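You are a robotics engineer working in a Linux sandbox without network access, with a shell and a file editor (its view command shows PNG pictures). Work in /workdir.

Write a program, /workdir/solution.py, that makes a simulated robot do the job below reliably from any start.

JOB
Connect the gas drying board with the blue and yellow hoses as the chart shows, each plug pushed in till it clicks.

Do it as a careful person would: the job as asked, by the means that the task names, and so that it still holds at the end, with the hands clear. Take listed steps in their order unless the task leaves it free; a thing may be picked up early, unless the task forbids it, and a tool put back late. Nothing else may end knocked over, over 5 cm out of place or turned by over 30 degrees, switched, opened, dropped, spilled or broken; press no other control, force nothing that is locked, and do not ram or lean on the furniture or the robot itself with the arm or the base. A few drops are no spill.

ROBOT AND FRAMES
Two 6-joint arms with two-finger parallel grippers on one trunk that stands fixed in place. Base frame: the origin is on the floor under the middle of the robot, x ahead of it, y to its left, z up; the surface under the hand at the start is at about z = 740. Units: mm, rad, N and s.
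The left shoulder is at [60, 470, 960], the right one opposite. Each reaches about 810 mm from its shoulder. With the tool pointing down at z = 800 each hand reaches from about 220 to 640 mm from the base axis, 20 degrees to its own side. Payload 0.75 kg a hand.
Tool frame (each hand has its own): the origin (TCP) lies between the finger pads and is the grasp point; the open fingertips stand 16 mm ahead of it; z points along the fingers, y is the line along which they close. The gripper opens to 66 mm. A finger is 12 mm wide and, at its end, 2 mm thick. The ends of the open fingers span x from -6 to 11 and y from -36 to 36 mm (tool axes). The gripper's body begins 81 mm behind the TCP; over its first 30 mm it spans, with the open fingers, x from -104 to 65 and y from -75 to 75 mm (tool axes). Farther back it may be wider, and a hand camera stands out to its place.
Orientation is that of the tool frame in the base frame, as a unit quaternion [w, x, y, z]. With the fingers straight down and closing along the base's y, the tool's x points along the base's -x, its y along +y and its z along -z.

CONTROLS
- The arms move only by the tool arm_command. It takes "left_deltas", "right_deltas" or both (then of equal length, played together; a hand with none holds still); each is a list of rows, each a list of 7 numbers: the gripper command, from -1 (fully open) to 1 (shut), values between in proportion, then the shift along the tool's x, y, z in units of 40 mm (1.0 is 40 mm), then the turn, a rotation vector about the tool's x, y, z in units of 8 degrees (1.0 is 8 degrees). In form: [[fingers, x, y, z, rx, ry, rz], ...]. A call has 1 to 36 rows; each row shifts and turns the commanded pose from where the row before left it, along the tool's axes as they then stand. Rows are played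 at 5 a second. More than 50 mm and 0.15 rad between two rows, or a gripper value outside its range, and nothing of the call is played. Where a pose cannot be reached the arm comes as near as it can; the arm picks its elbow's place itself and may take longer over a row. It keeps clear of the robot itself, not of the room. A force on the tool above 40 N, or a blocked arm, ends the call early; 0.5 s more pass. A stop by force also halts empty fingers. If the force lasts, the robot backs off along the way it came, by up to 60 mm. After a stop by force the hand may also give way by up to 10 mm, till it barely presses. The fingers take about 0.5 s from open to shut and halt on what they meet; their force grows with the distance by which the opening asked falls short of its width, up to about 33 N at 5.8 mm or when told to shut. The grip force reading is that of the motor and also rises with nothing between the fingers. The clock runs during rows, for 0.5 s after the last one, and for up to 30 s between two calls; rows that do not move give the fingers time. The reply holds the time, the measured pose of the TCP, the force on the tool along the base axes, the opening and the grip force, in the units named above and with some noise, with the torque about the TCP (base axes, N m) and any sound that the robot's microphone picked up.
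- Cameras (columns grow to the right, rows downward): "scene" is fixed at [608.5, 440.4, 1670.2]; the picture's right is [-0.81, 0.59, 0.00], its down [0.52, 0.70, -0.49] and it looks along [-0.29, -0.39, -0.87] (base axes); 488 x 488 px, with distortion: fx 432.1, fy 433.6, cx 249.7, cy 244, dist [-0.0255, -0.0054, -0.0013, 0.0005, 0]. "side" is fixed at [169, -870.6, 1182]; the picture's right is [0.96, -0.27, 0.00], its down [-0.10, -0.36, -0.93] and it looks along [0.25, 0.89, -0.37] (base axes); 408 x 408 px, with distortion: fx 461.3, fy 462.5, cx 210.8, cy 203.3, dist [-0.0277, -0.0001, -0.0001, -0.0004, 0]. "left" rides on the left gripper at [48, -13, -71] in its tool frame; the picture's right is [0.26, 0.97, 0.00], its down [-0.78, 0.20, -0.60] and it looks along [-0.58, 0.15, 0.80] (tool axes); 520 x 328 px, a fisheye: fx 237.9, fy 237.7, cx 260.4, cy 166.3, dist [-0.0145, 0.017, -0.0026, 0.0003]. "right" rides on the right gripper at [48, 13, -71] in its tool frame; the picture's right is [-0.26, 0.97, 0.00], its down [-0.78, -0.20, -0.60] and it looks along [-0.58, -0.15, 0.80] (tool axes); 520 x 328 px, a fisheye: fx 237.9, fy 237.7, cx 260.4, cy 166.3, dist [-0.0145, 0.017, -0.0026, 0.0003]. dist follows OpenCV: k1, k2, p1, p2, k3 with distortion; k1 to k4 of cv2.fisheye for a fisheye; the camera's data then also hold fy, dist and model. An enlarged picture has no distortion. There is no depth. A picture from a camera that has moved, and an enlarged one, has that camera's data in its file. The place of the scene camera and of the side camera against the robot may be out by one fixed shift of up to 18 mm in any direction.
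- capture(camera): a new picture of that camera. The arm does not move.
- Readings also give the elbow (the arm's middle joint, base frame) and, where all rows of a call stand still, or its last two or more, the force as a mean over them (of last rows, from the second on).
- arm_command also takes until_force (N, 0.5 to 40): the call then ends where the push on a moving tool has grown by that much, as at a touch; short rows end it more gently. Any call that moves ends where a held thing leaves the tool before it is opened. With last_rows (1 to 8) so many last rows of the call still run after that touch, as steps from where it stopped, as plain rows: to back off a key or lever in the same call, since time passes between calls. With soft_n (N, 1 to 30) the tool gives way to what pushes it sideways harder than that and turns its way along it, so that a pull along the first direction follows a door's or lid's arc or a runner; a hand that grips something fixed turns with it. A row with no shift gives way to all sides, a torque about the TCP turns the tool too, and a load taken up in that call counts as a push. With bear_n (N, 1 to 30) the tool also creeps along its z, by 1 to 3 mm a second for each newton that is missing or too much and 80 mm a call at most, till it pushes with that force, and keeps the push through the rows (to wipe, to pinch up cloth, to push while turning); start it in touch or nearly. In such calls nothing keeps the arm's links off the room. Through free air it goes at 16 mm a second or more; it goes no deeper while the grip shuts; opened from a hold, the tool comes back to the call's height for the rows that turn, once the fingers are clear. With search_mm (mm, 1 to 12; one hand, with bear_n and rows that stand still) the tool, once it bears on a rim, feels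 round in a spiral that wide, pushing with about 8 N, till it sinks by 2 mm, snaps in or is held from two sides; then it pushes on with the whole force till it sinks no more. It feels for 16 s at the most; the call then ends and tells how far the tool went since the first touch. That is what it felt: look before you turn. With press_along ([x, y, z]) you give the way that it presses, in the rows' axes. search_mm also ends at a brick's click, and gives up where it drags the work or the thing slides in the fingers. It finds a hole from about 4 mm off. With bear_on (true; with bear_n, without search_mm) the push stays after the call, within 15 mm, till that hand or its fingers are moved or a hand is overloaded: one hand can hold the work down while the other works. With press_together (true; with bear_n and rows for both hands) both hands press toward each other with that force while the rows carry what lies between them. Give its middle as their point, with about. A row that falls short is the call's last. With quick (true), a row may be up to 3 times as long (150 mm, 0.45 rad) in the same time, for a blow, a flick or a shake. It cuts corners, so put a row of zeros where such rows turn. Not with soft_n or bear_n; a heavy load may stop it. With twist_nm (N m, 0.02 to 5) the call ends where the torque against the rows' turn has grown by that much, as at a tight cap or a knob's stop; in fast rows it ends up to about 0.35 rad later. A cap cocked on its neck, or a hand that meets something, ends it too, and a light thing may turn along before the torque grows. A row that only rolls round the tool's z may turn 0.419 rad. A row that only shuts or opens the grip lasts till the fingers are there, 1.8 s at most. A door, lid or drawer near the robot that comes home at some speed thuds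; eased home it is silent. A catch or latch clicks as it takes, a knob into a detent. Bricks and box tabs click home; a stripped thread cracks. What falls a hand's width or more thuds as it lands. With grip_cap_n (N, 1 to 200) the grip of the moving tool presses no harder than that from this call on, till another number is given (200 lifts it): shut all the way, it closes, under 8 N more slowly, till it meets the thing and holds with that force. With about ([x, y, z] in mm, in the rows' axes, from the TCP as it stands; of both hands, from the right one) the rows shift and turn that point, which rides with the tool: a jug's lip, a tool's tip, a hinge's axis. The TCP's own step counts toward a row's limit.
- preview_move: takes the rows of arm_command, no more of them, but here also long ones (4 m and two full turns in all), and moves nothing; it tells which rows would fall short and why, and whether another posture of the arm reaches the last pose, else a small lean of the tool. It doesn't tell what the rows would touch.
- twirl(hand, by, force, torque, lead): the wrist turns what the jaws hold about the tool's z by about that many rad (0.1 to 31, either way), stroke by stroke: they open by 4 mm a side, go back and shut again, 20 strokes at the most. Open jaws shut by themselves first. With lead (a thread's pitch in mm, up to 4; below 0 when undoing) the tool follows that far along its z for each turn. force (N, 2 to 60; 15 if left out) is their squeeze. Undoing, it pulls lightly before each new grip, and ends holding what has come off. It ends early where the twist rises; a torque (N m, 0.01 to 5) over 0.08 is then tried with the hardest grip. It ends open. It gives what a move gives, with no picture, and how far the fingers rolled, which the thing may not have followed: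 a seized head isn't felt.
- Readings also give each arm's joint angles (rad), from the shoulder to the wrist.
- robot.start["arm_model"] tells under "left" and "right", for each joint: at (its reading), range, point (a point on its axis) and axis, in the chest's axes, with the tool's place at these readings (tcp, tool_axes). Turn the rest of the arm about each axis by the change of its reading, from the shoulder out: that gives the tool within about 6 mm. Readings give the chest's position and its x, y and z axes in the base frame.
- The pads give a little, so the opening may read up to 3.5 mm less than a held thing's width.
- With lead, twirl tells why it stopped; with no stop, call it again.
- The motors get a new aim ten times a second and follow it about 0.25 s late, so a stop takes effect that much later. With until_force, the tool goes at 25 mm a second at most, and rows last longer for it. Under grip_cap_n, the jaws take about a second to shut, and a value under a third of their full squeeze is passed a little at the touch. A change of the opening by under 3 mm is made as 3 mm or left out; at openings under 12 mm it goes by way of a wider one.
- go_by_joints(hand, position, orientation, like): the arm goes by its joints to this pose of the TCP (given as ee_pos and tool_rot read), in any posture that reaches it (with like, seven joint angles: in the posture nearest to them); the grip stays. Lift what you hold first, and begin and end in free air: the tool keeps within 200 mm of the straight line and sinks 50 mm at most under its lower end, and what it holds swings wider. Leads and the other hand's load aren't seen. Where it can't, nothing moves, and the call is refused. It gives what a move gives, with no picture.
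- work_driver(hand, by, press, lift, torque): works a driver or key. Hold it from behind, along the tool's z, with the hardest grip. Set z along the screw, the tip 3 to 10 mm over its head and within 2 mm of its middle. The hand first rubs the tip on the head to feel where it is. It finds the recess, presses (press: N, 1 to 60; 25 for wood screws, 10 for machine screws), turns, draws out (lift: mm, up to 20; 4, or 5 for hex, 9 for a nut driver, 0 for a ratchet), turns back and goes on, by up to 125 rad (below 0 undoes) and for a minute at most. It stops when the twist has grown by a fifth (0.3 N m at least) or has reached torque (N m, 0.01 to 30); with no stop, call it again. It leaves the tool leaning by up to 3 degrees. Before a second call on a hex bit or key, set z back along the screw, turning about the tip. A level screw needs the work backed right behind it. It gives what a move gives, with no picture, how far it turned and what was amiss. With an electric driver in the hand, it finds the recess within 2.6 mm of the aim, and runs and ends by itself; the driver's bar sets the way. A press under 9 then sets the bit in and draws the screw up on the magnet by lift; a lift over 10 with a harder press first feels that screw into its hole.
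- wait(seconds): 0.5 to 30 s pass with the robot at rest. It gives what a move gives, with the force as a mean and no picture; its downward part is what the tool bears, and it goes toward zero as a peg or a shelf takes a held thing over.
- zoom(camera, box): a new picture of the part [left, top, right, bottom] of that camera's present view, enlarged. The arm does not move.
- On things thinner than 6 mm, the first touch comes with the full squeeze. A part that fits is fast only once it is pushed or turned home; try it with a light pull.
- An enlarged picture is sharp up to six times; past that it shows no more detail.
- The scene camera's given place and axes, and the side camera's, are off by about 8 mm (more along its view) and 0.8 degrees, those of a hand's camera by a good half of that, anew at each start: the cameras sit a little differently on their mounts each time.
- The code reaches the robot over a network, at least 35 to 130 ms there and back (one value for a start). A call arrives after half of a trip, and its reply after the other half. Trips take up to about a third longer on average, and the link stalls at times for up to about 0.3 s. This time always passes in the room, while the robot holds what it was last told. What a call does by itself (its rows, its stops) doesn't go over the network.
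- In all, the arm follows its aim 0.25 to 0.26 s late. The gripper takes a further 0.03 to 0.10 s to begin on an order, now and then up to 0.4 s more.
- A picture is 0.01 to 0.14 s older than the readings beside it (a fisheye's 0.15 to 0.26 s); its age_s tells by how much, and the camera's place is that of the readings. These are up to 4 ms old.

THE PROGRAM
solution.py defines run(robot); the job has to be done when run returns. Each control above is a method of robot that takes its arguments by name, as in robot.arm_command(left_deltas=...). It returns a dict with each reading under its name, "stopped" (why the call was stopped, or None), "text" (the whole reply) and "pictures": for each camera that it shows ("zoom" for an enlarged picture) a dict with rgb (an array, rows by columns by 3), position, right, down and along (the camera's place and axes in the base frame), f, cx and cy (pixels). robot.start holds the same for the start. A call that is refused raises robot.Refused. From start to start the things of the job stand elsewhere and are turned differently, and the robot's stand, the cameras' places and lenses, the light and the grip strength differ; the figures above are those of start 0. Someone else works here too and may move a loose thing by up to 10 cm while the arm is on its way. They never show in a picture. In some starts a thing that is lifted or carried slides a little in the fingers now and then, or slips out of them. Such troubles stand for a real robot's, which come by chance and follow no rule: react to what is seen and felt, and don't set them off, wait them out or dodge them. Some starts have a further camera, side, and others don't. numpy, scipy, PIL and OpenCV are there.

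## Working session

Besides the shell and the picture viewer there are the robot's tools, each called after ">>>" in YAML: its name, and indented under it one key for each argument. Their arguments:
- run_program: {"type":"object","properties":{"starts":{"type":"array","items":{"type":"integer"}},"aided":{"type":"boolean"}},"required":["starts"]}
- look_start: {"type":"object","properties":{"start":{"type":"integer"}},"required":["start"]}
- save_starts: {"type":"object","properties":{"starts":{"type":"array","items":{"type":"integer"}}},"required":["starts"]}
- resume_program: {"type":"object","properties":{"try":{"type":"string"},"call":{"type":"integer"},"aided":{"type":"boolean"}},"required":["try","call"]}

Start 0 reads:
time: 0.0
left_ee_pos: [303.0, 182.0, 1092.0]
left_tool_rot: [-0.005, 0.001, 1.0, 0.004]
left_wrist_force: [0.5, -0.3, 0.6]
left_ft_torque: [-0.02, -0.06, 0.02]
left_width: 66.0
left_gripper_force: 0.0
left_joint angles: [0.869, 0.075, 0.0, 1.372, 0.002, 1.709, 0.866]
left_elbow: [113.0, 407.1, 1255.1]
right_ee_pos: [276.7, -81.9, 1059.9]
right_tool_rot: [-0.002, -0.001, 1.0, -0.007]
right_wrist_force: [0.3, 0.3, 1.0]
right_ft_torque: [-0.01, 0.03, -0.02]
right_width: 66.0
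right_gripper_force: 0.1
right_joint angles: [1.063, 0.314, 0.0, 1.148, -0.002, 1.695, 1.059]
right_elbow: [133.0, -340.1, 1227.0]
chest position: [-0.1, 0.1, 960.1]
chest axes: [[1.0, 0.0, 0.0], [0.0, 1.0, 0.0], [0.0, 0.0, 1.0]]
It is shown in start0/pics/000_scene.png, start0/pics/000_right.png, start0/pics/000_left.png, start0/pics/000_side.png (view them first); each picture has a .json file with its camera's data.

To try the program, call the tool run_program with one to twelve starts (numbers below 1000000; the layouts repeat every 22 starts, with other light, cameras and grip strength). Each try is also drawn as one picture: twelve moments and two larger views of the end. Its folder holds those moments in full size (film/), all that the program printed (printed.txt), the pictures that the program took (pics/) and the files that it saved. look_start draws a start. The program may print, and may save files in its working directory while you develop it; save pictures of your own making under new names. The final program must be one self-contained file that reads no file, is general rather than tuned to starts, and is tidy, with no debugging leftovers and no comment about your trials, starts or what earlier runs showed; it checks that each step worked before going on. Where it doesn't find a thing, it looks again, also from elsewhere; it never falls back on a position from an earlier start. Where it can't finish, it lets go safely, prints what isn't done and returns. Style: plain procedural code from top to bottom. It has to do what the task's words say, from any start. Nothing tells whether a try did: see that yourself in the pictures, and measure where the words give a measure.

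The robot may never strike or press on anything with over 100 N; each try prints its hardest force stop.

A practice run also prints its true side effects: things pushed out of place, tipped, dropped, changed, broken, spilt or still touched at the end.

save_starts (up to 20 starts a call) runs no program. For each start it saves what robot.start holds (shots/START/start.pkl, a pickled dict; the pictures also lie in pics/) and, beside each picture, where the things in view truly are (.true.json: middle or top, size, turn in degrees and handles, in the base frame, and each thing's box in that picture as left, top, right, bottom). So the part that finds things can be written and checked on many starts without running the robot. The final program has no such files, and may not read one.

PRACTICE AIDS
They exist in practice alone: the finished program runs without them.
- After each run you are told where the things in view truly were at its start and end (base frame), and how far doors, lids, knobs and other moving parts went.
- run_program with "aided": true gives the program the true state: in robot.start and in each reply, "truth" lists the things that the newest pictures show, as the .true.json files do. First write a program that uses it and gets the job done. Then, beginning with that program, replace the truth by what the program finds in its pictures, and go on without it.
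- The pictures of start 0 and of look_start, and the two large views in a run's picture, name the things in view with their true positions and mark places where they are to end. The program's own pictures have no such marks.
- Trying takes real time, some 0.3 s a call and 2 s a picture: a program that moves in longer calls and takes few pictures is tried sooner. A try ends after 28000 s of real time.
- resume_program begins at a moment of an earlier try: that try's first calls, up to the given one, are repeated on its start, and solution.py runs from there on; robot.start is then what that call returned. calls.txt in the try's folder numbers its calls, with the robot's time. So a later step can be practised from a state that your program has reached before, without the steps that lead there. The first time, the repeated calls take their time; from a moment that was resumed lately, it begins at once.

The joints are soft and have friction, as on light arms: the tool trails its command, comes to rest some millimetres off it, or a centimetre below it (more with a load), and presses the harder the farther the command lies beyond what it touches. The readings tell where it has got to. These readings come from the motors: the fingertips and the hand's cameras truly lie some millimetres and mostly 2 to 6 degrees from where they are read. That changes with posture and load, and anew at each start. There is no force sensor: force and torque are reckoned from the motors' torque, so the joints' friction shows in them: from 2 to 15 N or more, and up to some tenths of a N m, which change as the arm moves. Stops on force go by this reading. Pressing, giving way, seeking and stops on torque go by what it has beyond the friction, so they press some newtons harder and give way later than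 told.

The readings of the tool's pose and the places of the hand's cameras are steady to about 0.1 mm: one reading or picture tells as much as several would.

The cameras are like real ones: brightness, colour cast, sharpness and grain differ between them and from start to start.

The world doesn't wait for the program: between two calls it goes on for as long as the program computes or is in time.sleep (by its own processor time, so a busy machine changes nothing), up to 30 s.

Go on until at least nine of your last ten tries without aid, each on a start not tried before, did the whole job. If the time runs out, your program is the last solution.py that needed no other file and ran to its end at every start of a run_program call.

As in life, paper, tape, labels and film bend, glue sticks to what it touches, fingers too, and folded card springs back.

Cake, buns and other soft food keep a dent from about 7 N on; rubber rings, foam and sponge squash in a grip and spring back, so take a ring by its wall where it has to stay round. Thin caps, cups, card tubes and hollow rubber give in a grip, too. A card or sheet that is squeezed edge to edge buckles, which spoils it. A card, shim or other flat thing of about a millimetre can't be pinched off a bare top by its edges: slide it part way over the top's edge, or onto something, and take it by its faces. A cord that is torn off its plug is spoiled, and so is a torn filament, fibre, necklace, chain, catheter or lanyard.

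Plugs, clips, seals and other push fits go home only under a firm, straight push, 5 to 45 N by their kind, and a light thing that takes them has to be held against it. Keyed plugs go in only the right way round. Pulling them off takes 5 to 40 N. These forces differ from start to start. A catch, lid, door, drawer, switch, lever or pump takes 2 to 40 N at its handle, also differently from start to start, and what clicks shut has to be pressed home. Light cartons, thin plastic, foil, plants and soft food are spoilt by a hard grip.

```bash
cd /workdir; ls -laR . | head -50; cat start0/pics/*.json; nproc; free -g; python3 -c "import cv2, scipy, numpy; print(cv2.__version__, scipy.__version__, numpy.__version__)"; pip list 2>/dev/null
```

```text
.:
total 16
drwxr-xr-x  4 agent agent 4096 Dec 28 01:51 .
drwxr-xr-x 22 root  root  4096 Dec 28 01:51 ..
drwxr-xr-x  2 agent agent 4096 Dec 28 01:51 pics
drwxr-xr-x  3 agent agent 4096 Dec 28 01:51 start0

./pics:
total 8
drwxr-xr-x 2 agent agent 4096 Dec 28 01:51 .
drwxr-xr-x 4 agent agent 4096 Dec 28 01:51 ..

./start0:
total 12
drwxr-xr-x 3 agent agent 4096 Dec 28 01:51 .
drwxr-xr-x 4 agent agent 4096 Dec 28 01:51 ..
drwxr-xr-x 2 agent agent 4096 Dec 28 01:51 pics

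./start0/pics:
total 1168
drwxr-xr-x 2 agent agent   4096 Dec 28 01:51 .
drwxr-xr-x 3 agent agent   4096 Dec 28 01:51 ..
-rw-r--r-- 1 agent agent    271 Jan  1  1970 000_left.json
-rw-r--r-- 1 agent agent 251209 Jan  1  1970 000_left.png
-rw-r--r-- 1 agent agent    274 Jan  1  1970 000_right.json
-rw-r--r-- 1 agent agent 275417 Jan  1  1970 000_right.png
-rw-r--r-- 1 agent agent    276 Jan  1  1970 000_scene.json
-rw-r--r-- 1 agent agent 395782 Jan  1  1970 000_scene.png
-rw-r--r-- 1 agent agent    277 Jan  1  1970 000_side.json
-rw-r--r-- 1 agent agent 240680 Jan  1  1970 000_side.png
{"position": [256.4, 167.9, 1163.4], "right": [-0.2544, 0.967, 0.0115], "down": [0.7825, 0.1988, 0.5902], "along": [0.5684, 0.1591, -0.8072], "f": 237.9, "cx": 260.4, "cy": 166.3, "fy": 237.7, "dist": [-0.0145, 0.017, -0.0026, 0.0003], "model": "fisheye", "age_s": 0.197}{"position": [229.0, -67.7, 1130.7], "right": [0.2527, 0.9674, -0.0151], "down": [0.7798, -0.1944, 0.5951], "along": [0.5728, -0.1622, -0.8035], "f": 237.9, "cx": 260.4, "cy": 166.3, "fy": 237.7, "dist": [-0.0145, 0.017, -0.0026, 0.0003], "model": "fisheye", "age_s": 0.228}{"position": [608.5, 440.4, 1670.2], "right": [-0.8055, 0.5925, 0.0], "down": [0.5172, 0.7031, -0.4881], "along": [-0.2892, -0.3932, -0.8728], "f": 432.1, "cx": 249.7, "cy": 244.0, "fy": 433.6, "dist": [-0.0255, -0.0054, -0.0013, 0.0005, 0], "model": "radial", "age_s": 0.112}{"position": [169.0, -870.6, 1182.0], "right": [0.9625, -0.2712, 0.0], "down": [-0.1011, -0.3587, -0.928], "along": [0.2517, 0.8932, -0.3727], "f": 461.3, "cx": 210.8, "cy": 203.3, "fy": 462.5, "dist": [-0.0277, -0.0001, -0.0001, -0.0004, 0], "model": "radial", "age_s": 0.123}2
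               total        used        free      shared  buff/cache   available
Mem:               3           0           3           0           0           3
Swap:              0           0           0
4.12.0 1.16.1 2.3.5
```

View /workdir/start0/pics/000_scene.png

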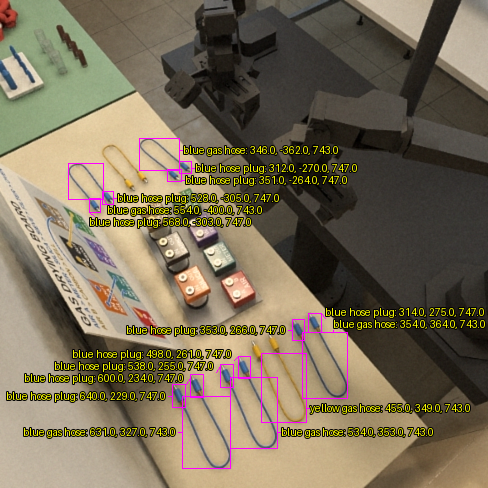

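View /workdir/start0/pics/000_right.png

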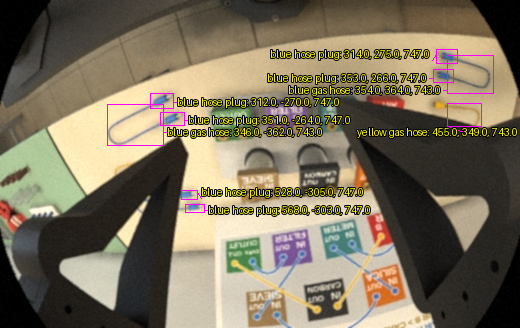

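View /workdir/start0/pics/000_left.png

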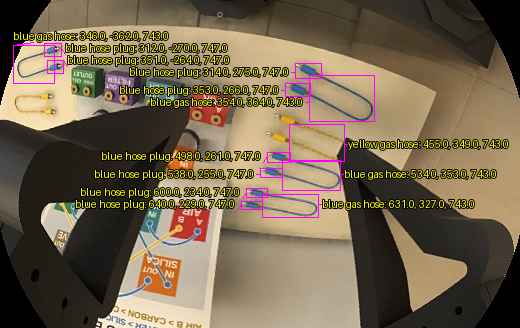

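View /workdir/start0/pics/000_side.png

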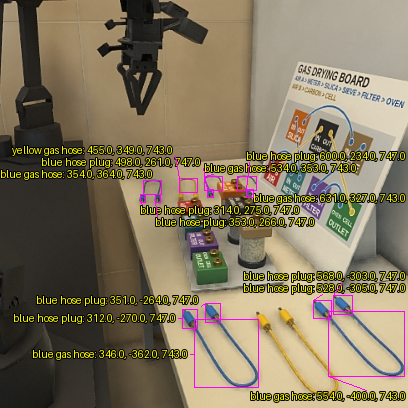

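>>> save_starts:
  starts: [0,1,2,3,4,5,6,7,8,9,10,11,12,13,14,15,16,17,18,19]

```text
shots/0: start.pkl, pics/000_scene.true.json, pics/000_right.true.json, pics/000_left.true.json, pics/000_side.true.json
shots/1: start.pkl, pics/000_scene.true.json, pics/000_right.true.json, pics/000_left.true.json, pics/000_side.true.json
shots/2: start.pkl, pics/000_scene.true.json, pics/000_right.true.json, pics/000_left.true.json, pics/000_side.true.json
shots/3: start.pkl, pics/000_scene.true.json, pics/000_right.true.json, pics/000_left.true.json, pics/000_side.true.json
shots/4: start.pkl, pics/000_scene.true.json, pics/000_right.true.json, pics/000_left.true.json, pics/000_side.true.json
shots/5: start.pkl, pics/000_scene.true.json, pics/000_right.true.json, pics/000_left.true.json, pics/000_side.true.json
shots/6: start.pkl, pics/000_scene.true.json, pics/000_right.true.json, pics/000_left.true.json, pics/000_side.true.json
shots/7: start.pkl, pics/000_scene.true.json, pics/000_right.true.json, pics/000_left.true.json, pics/000_side.true.json
shots/8: start.pkl, pics/000_scene.true.json, pics/000_right.true.json, pics/000_left.true.json, pics/000_side.true.json
shots/9: start.pkl, pics/000_scene.true.json, pics/000_right.true.json, pics/000_left.true.json, pics/000_side.true.json
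shots/10: start.pkl, pics/000_scene.true.json, pics/000_right.true.json, pics/000_left.true.json, pics/000_side.true.json
shots/11: start.pkl, pics/000_scene.true.json, pics/000_right.true.json, pics/000_left.true.json, pics/000_side.true.json
shots/12: start.pkl, pics/000_scene.true.json, pics/000_right.true.json, pics/000_left.true.json, pics/000_side.true.json
shots/13: start.pkl, pics/000_scene.true.json, pics/000_right.true.json, pics/000_left.true.json, pics/000_side.true.json
shots/14: start.pkl, pics/000_scene.true.json, pics/000_right.true.json, pics/000_left.true.json, pics/000_side.true.json
shots/15: start.pkl, pics/000_scene.true.json, pics/000_right.true.json, pics/000_left.true.json, pics/000_side.true.json
shots/16: start.pkl, pics/000_scene.true.json, pics/000_right.true.json, pics/000_left.true.json, pics/000_side.true.json
shots/17: start.pkl, pics/000_scene.true.json, pics/000_right.true.json, pics/000_left.true.json, pics/000_side.true.json
shots/18: start.pkl, pics/000_scene.true.json, pics/000_right.true.json, pics/000_left.true.json, pics/000_side.true.json
shots/19: start.pkl, pics/000_scene.true.json, pics/000_right.true.json, pics/000_left.true.json, pics/000_side.true.json
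```

>>> look_start:
  start: 1

```text
time: 0.0
left_ee_pos: [391.2, 291.2, 1077.6]
left_tool_rot: [-0.005, 0.001, 1.0, 0.002]
left_wrist_force: [0.0, -0.3, -0.4]
left_ft_torque: [0.05, 0.01, -0.01]
left_width: 66.0
left_gripper_force: 0.1
left_joint angles: [0.494, 0.066, 0.0, 1.431, 0.0, 1.656, 0.492]
left_elbow: [129.8, 431.9, 1255.0]
right_ee_pos: [334.5, -112.0, 1045.4]
right_tool_rot: [-0.004, -0.002, 1.0, -0.006]
right_wrist_force: [0.8, 0.2, 0.6]
right_ft_torque: [-0.02, 0.04, -0.04]
right_width: 66.0
right_gripper_force: 0.1
right_joint angles: [0.916, 0.337, 0.0, 1.162, 0.0, 1.658, 0.911]
right_elbow: [153.9, -347.0, 1223.9]
chest position: [0.1, -0.0, 960.2]
chest axes: [[1.0, -0.0002, 0.0], [0.0002, 1.0, 0.0], [0.0, 0.0, 1.0]]
pictures: runs/002_start1/pics/000_scene.png, runs/002_start1/pics/000_right.png, runs/002_start1/pics/000_left.png, runs/002_start1/pics/000_side.png
```

```bash
cd /workdir; ls shots/0 shots/0/pics; cat shots/0/pics/000_scene.true.json; echo; cat shots/0/pics/000_left.true.json; python3 -c "
import pickle
d=pickle.load(open('shots/0/start.pkl','rb'))
for k,v in d.items():
    if k=='pictures':
        for c,p in v.items(): print(c,{a:(b if a!='rgb' else b.shape) for a,b in p.items()})
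    else: print(k,repr(v))
"
```

```text
shots/0:
pics
start.pkl

shots/0/pics:
000_left.json
000_left.png
000_left.true.json
000_right.json
000_right.png
000_right.true.json
000_scene.json
000_scene.png
000_scene.true.json
000_side.json
000_side.png
000_side.true.json
{"time_s": 0.0, "things": [{"name": "blue gas hose", "centre": [354.0, 364.0, 743.0], "corners": [[382.0, 418.0, 742.0], [353.0, 425.0, 742.0], [319.0, 297.0, 747.0], [358.0, 288.0, 747.0]], "top_z": 747.0, "box": [302, 332, 347, 398]}, {"name": "blue hose plug", "centre": [314.0, 275.0, 747.0], "size": [14.0, 14.0, 49.0], "yaw": 163.0, "tilt": 90, "foot_top_z": [740.0, 754.0], "box": [308, 313, 321, 332]}, {"name": "blue hose plug", "centre": [353.0, 266.0, 747.0], "size": [14.0, 14.0, 49.0], "yaw": -8.0, "tilt": 90, "foot_top_z": [740.0, 754.0], "box": [292, 319, 304, 340]}, {"name": "blue gas hose", "centre": [346.0, -362.0, 743.0], "corners": [[370.0, -419.0, 742.0], [355.0, -287.0, 747.0], [315.0, -293.0, 747.0], [340.0, -423.0, 742.0]], "top_z": 747.0, "box": [139, 138, 179, 170]}, {"name": "blue hose plug", "centre": [312.0, -270.0, 747.0], "size": [14.0, 14.0, 49.0], "yaw": 12.0, "tilt": 90, "foot_top_z": [740.0, 754.0], "box": [179, 161, 191, 173]}, {"name": "blue hose plug", "centre": [351.0, -264.0, 747.0], "size": [14.0, 14.0, 49.0], "yaw": -175.0, "tilt": 90, "foot_top_z": [740.0, 754.0], "box": [167, 169, 181, 181]}, {"name": "blue gas hose", "centre": [534.0, 353.0, 743.0], "corners": [[559.0, 408.0, 742.0], [530.0, 414.0, 742.0], [502.0, 284.0, 747.0], [541.0, 277.0, 747.0]], "top_z": 747.0, "box": [230, 377, 277, 448]}, {"name": "blue hose plug", "centre": [498.0, 261.0, 747.0], "size": [14.0, 14.0, 49.0], "yaw": 165.0, "tilt": 90, "foot_top_z": [740.0, 754.0], "box": [238, 356, 250, 378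]}, {"name": "blue hose plug", "centre": [538.0, 255.0, 747.0], "size": [14.0, 14.0, 49.0], "yaw": -5.0, "tilt": 90, "foot_top_z": [740.0, 754.0], "box": [220, 364, 233, 387]}, {"name": "blue gas hose", "centre": [554.0, -400.0, 743.0], "corners": [[572.0, -458.0, 742.0], [570.0, -325.0, 747.0], [530.0, -327.0, 747.0], [542.0, -460.0, 742.0]], "top_z": 747.0, "box": [68, 163, 103, 199]}, {"name": "blue hose plug", "centre": [528.0, -305.0, 747.0], "size": [14.0, 14.0, 49.0], "yaw": 6.0, "tilt": 90, "foot_top_z": [740.0, 754.0], "box": [102, 191, 113, 204]}, {"name": "blue hose plug", "centre": [568.0, -303.0, 747.0], "size": [14.0, 14.0, 49.0], "yaw": -180.0, "tilt": 90, "foot_top_z": [740.0, 754.0], "box": [89, 198, 100, 212]}, {"name": "blue gas hose", "centre": [631.0, 327.0, 743.0], "corners": [[653.0, 384.0, 742.0], [623.0, 387.0, 742.0], [603.0, 256.0, 747.0], [643.0, 251.0, 747.0]], "top_z": 747.0, "box": [182, 396, 230, 468]}, {"name": "blue hose plug", "centre": [600.0, 234.0, 747.0], "size": [14.0, 14.0, 49.0], "yaw": 169.0, "tilt": 90, "foot_top_z": [740.0, 754.0], "box": [190, 374, 203, 397]}, {"name": "blue hose plug", "centre": [640.0, 229.0, 747.0], "size": [14.0, 14.0, 49.0], "yaw": -2.0, "tilt": 90, "foot_top_z": [740.0, 754.0], "box": [172, 384, 185, 407]}, {"name": "yellow gas hose", "centre": [455.0, 349.0, 743.0], "corners": [[482.0, 404.0, 742.0], [452.0, 410.0, 742.0], [420.0, 281.0, 747.0], [459.0, 273.0, 747.0]], "top_z": 747.0, "box": [261, 353, 306, 422]}]}
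{"time_s": 0.0, "things": [{"name": "blue gas hose", "centre": [354.0, 364.0, 743.0], "corners": [[382.0, 418.0, 742.0], [353.0, 425.0, 742.0], [319.0, 297.0, 747.0], [358.0, 288.0, 747.0]], "top_z": 747.0, "box": [309, 75, 374, 121]}, {"name": "blue hose plug", "centre": [314.0, 275.0, 747.0], "size": [14.0, 14.0, 49.0], "yaw": 163.0, "tilt": 90, "foot_top_z": [740.0, 754.0], "box": [295, 63, 321, 78]}, {"name": "blue hose plug", "centre": [353.0, 266.0, 747.0], "size": [14.0, 14.0, 49.0], "yaw": -8.0, "tilt": 90, "foot_top_z": [740.0, 754.0], "box": [285, 83, 310, 96]}, {"name": "blue gas hose", "centre": [346.0, -362.0, 743.0], "corners": [[370.0, -419.0, 742.0], [355.0, -287.0, 747.0], [315.0, -293.0, 747.0], [340.0, -423.0, 742.0]], "top_z": 747.0, "box": [13, 45, 54, 83]}, {"name": "blue hose plug", "centre": [312.0, -270.0, 747.0], "size": [14.0, 14.0, 49.0], "yaw": 12.0, "tilt": 90, "foot_top_z": [740.0, 754.0], "box": [44, 43, 61, 56]}, {"name": "blue hose plug", "centre": [351.0, -264.0, 747.0], "size": [14.0, 14.0, 49.0], "yaw": -175.0, "tilt": 90, "foot_top_z": [740.0, 754.0], "box": [47, 60, 63, 73]}, {"name": "blue gas hose", "centre": [534.0, 353.0, 743.0], "corners": [[559.0, 408.0, 742.0], [530.0, 414.0, 742.0], [502.0, 284.0, 747.0], [541.0, 277.0, 747.0]], "top_z": 747.0, "box": [282, 160, 340, 190]}, {"name": "blue hose plug", "centre": [498.0, 261.0, 747.0], "size": [14.0, 14.0, 49.0], "yaw": 165.0, "tilt": 90, "foot_top_z": [740.0, 754.0], "box": [267, 152, 290, 162]}, {"name": "blue hose plug", "centre": [538.0, 255.0, 747.0], "size": [14.0, 14.0, 49.0], "yaw": -5.0, "tilt": 90, "foot_top_z": [740.0, 754.0], "box": [260, 168, 282, 177]}, {"name": "blue gas hose", "centre": [554.0, -400.0, 743.0], "corners": [[572.0, -458.0, 742.0], [570.0, -325.0,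 747.0], [530.0, -327.0, 747.0], [542.0, -460.0, 742.0]], "top_z": 747.0}, {"name": "blue hose plug", "centre": [528.0, -305.0, 747.0], "size": [14.0, 14.0, 49.0], "yaw": 6.0, "tilt": 90, "foot_top_z": [740.0, 754.0]}, {"name": "blue hose plug", "centre": [568.0, -303.0, 747.0], "size": [14.0, 14.0, 49.0], "yaw": -180.0, "tilt": 90, "foot_top_z": [740.0, 754.0]}, {"name": "blue gas hose", "centre": [631.0, 327.0, 743.0], "corners": [[653.0, 384.0, 742.0], [623.0, 387.0, 742.0], [603.0, 256.0, 747.0], [643.0, 251.0, 747.0]], "top_z": 747.0, "box": [262, 194, 318, 217]}, {"name": "blue hose plug", "centre": [600.0, 234.0, 747.0], "size": [14.0, 14.0, 49.0], "yaw": 169.0, "tilt": 90, "foot_top_z": [740.0, 754.0], "box": [246, 188, 267, 197]}, {"name": "blue hose plug", "centre": [640.0, 229.0, 747.0], "size": [14.0, 14.0, 49.0], "yaw": -2.0, "tilt": 90, "foot_top_z": [740.0, 754.0], "box": [241, 201, 262, 209]}, {"name": "yellow gas hose", "centre": [455.0, 349.0, 743.0], "corners": [[482.0, 404.0, 742.0], [452.0, 410.0, 742.0], [420.0, 281.0, 747.0], [459.0, 273.0, 747.0]], "top_z": 747.0, "box": [289, 124, 344, 161]}]}stopped None
text 'time: 0.0\nleft_ee_pos: [303.0, 182.0, 1092.0]\nleft_tool_rot: [-0.005, 0.001, 1.0, 0.004]\nleft_wrist_force: [0.5, -0.3, 0.6]\nleft_ft_torque: [-0.02, -0.06, 0.02]\nleft_width: 66.0\nleft_gripper_force: 0.0\nleft_joint angles: [0.869, 0.075, 0.0, 1.372, 0.002, 1.709, 0.866]\nleft_elbow: [113.0, 407.1, 1255.1]\nright_ee_pos: [276.7, -81.9, 1059.9]\nright_tool_rot: [-0.002, -0.001, 1.0, -0.007]\nright_wrist_force: [0.3, 0.3, 1.0]\nright_ft_torque: [-0.01, 0.03, -0.02]\nright_width: 66.0\nright_gripper_force: 0.1\nright_joint angles: [1.063, 0.314, 0.0, 1.148, -0.002, 1.695, 1.059]\nright_elbow: [133.0, -340.1, 1227.0]\nchest position: [-0.1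, 0.1, 960.1]\nchest axes: [[1.0, 0.0, 0.0], [0.0, 1.0, 0.0], [0.0, 0.0, 1.0]]'
time 0.0
left_ee_pos [303.0, 182.0, 1092.0]
left_tool_rot [-0.005, 0.001, 1.0, 0.004]
left_wrist_force [0.5, -0.3, 0.6]
left_ft_torque [-0.02, -0.06, 0.02]
left_width 66.0
left_gripper_force 0.0
left_joint angles [0.869, 0.075, 0.0, 1.372, 0.002, 1.709, 0.866]
left_elbow [113.0, 407.1, 1255.1]
right_ee_pos [276.7, -81.9, 1059.9]
right_tool_rot [-0.002, -0.001, 1.0, -0.007]
right_wrist_force [0.3, 0.3, 1.0]
right_ft_torque [-0.01, 0.03, -0.02]
right_width 66.0
right_gripper_force 0.1
right_joint angles [1.063, 0.314, 0.0, 1.148, -0.002, 1.695, 1.059]
right_elbow [133.0, -340.1, 1227.0]
chest position [-0.1, 0.1, 960.1]
chest axes [[1.0, 0.0, 0.0], [0.0, 1.0, 0.0], [0.0, 0.0, 1.0]]
scene {'position': array([ 608.5,  440.4, 1670.2]), 'right': array([-0.8055,  0.5925,  0.    ]), 'down': array([ 0.5172,  0.7031, -0.4881]), 'along': array([-0.2892, -0.3932, -0.8728]), 'f': 432.1, 'cx': 249.7, 'cy': 244.0, 'fy': 433.6, 'dist': array([-0.0255, -0.0054, -0.0013,  0.0005,  0.    ]), 'model': 'radial', 'age_s': 0.112, 'rgb': (488, 488, 3)}
right {'position': array([ 229. ,  -67.7, 1130.7]), 'right': array([ 0.2527,  0.9674, -0.0151]), 'down': array([ 0.7798, -0.1944,  0.5951]), 'along': array([ 0.5728, -0.1622, -0.8035]), 'f': 237.9, 'cx': 260.4, 'cy': 166.3, 'fy': 237.7, 'dist': array([-0.0145,  0.017 , -0.0026,  0.0003]), 'model': 'fisheye', 'age_s': 0.228, 'rgb': (328, 520, 3)}
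left {'position': array([ 256.4,  167.9, 1163.4]), 'right': array([-0.2544,  0.967 ,  0.0115]), 'down': array([0.7825, 0.1988, 0.5902]), 'along': array([ 0.5684,  0.1591, -0.8072]), 'f': 237.9, 'cx': 260.4, 'cy': 166.3, 'fy': 237.7, 'dist': array([-0.0145,  0.017 , -0.0026,  0.0003]), 'model': 'fisheye', 'age_s': 0.197, 'rgb': (328, 520, 3)}
side {'position': array([ 169. , -870.6, 1182. ]), 'right': array([ 0.9625, -0.2712,  0.    ]), 'down': array([-0.1011, -0.3587, -0.928 ]), 'along': array([ 0.2517,  0.8932, -0.3727]), 'f': 461.3, 'cx': 210.8, 'cy': 203.3, 'fy': 462.5, 'dist': array([-0.0277, -0.0001, -0.0001, -0.0004,  0.    ]), 'model': 'radial', 'age_s': 0.123, 'rgb': (408, 408, 3)}
arm_model {'left': {'at': [0.86917, 0.07557, 0.0, 1.37096, 0.00192, 1.70868, 0.86638], 'range': [[-3.05433, 3.05433], [-1.81514, 1.22173], [0.0, 0.0], [0.03491, 3.10669], [-3.05433, 3.05433], [-1.8326, 2.19911], [-3.05433, 3.05433]], 'point': [[60.0, 470.0, -48.0], [60.0, 470.0, 0.0], [60.0, 470.0, 0.0], [113.0, 407.3, 294.6], [241.1, 255.8, 319.4], [305.1, 180.0, 331.8], [304.0, 180.9, 227.1]], 'axis': [[0.0, 0.0, -1.0], [0.7638, 0.6455, 0.0], [0.0, 0.0, 0.0], [0.7638, 0.6455, 0.0], [-0.6405, 0.7579, -0.1238], [0.7639, 0.6453, -0.002], [0.0104, -0.0093, 0.9999]], 'slides': [False, False, False, False, False, False, False], 'tcp': [303.1, 181.8, 132.1], 'tool_axes': [[-1.0, 0.0022, 0.0096], [0.0023, 1.0, 0.0092], [-0.0096, 0.0093, -0.9999]]}, 'right': {'at': [1.06273, 0.31381, 0.0, 1.1479, -0.00192, 1.69471, 1.05924], 'range': [[-3.05433, 3.05433], [-1.81514, 1.22173], [0.0, 0.0], [0.03491, 3.10669], [-3.05433, 3.05433], [-1.8326, 2.19911], [-3.05433, 3.05433]], 'point': [[60.0, -470.0, -48.1], [60.0, -470.0, 0.0], [60.0, -470.0, 0.0], [132.6, -339.6, 267.0], [229.3, -165.9, 288.7], [277.7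, -79.0, 299.6], [277.1, -80.5, 194.9]], 'axis': [[0.0, 0.0, 1.0], [-0.8737, 0.4865, 0.0], [0.0, 0.0, 0.0], [-0.8737, 0.4865, 0.0], [0.4836, 0.8685, 0.1089], [-0.8736, 0.4866, -0.0019], [-0.0056, -0.0138, -0.9999]], 'slides': [False, False, False, False, False, False, False], 'tcp': [276.6, -81.8, 99.9], 'tool_axes': [[-1.0, -0.0026, 0.0048], [-0.0026, 0.9999, -0.0138], [-0.0048, -0.0138, -0.9999]]}}
```

>>> save_starts:
  starts: [20,21,22,23,24,25,26,27,28,29,30,31,32,33,34,35,36,37,38,39]

```text
shots/20: start.pkl, pics/000_scene.true.json, pics/000_right.true.json, pics/000_left.true.json, pics/000_side.true.json
shots/21: start.pkl, pics/000_scene.true.json, pics/000_right.true.json, pics/000_left.true.json, pics/000_side.true.json
shots/22: start.pkl, pics/000_scene.true.json, pics/000_right.true.json, pics/000_left.true.json, pics/000_side.true.json
shots/23: start.pkl, pics/000_scene.true.json, pics/000_right.true.json, pics/000_left.true.json, pics/000_side.true.json
shots/24: start.pkl, pics/000_scene.true.json, pics/000_right.true.json, pics/000_left.true.json, pics/000_side.true.json
shots/25: start.pkl, pics/000_scene.true.json, pics/000_right.true.json, pics/000_left.true.json, pics/000_side.true.json
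shots/26: start.pkl, pics/000_scene.true.json, pics/000_right.true.json, pics/000_left.true.json, pics/000_side.true.json
shots/27: start.pkl, pics/000_scene.true.json, pics/000_right.true.json, pics/000_left.true.json, pics/000_side.true.json
shots/28: start.pkl, pics/000_scene.true.json, pics/000_right.true.json, pics/000_left.true.json, pics/000_side.true.json
shots/29: start.pkl, pics/000_scene.true.json, pics/000_right.true.json, pics/000_left.true.json, pics/000_side.true.json
shots/30: start.pkl, pics/000_scene.true.json, pics/000_right.true.json, pics/000_left.true.json, pics/000_side.true.json
shots/31: start.pkl, pics/000_scene.true.json, pics/000_right.true.json, pics/000_left.true.json, pics/000_side.true.json
shots/32: start.pkl, pics/000_scene.true.json, pics/000_right.true.json, pics/000_left.true.json, pics/000_side.true.json
shots/33: start.pkl, pics/000_scene.true.json, pics/000_right.true.json, pics/000_left.true.json, pics/000_side.true.json
shots/34: start.pkl, pics/000_scene.true.json, pics/000_right.true.json, pics/000_left.true.json, pics/000_side.true.json
shots/35: start.pkl, pics/000_scene.true.json, pics/000_right.true.json, pics/000_left.true.json, pics/000_side.true.json
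shots/36: start.pkl, pics/000_scene.true.json, pics/000_right.true.json, pics/000_left.true.json, pics/000_side.true.json
shots/37: start.pkl, pics/000_scene.true.json, pics/000_right.true.json, pics/000_left.true.json, pics/000_side.true.json
shots/38: start.pkl, pics/000_scene.true.json, pics/000_right.true.json, pics/000_left.true.json, pics/000_side.true.json
shots/39: start.pkl, pics/000_scene.true.json, pics/000_right.true.json, pics/000_left.true.json, pics/000_side.true.json
```

```bash
cd /workdir; mkdir -p v; cat > mont.py <<'E'
import sys, cv2, numpy as np
def mont(files,out,cols,scale=1.0,labels=None):
    ims=[cv2.imread(f) if isinstance(f,str) else f for f in files]
    ims=[cv2.resize(i,None,fx=scale,fy=scale,interpolation=cv2.INTER_CUBIC if scale>1 else cv2.INTER_AREA) for i in ims]
    h=max(i.shape[0] for i in ims); w=max(i.shape[1] for i in ims)
    rows=(len(ims)+cols-1)//cols
    M=np.zeros((rows*h,cols*w,3),np.uint8)
    for k,i in enumerate(ims):
        r,c=divmod(k,cols); M[r*h:r*h+i.shape[0],c*w:c*w+i.shape[1]]=i
        lab=labels[k] if labels else (files[k][-28:] if isinstance(files[k],str) else str(k))
        cv2.putText(M,lab,(c*w+4,r*h+14),cv2.FONT_HERSHEY_SIMPLEX,0.45,(255,0,255),1)
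    cv2.imwrite(out,M)
if __name__=='__main__':
    mont(sys.argv[4:],sys.argv[1],int(sys.argv[2]),float(sys.argv[3]))
E
python3 mont.py v/a.png 2 1.9 shots/0/pics/000_{scene,side,left,right}.png
python3 mont.py v/b.png 4 1 shots/{0,1,2,3,4,5,6,7,8,9,10,11}/pics/000_scene.png
```

```text
(no output)
```

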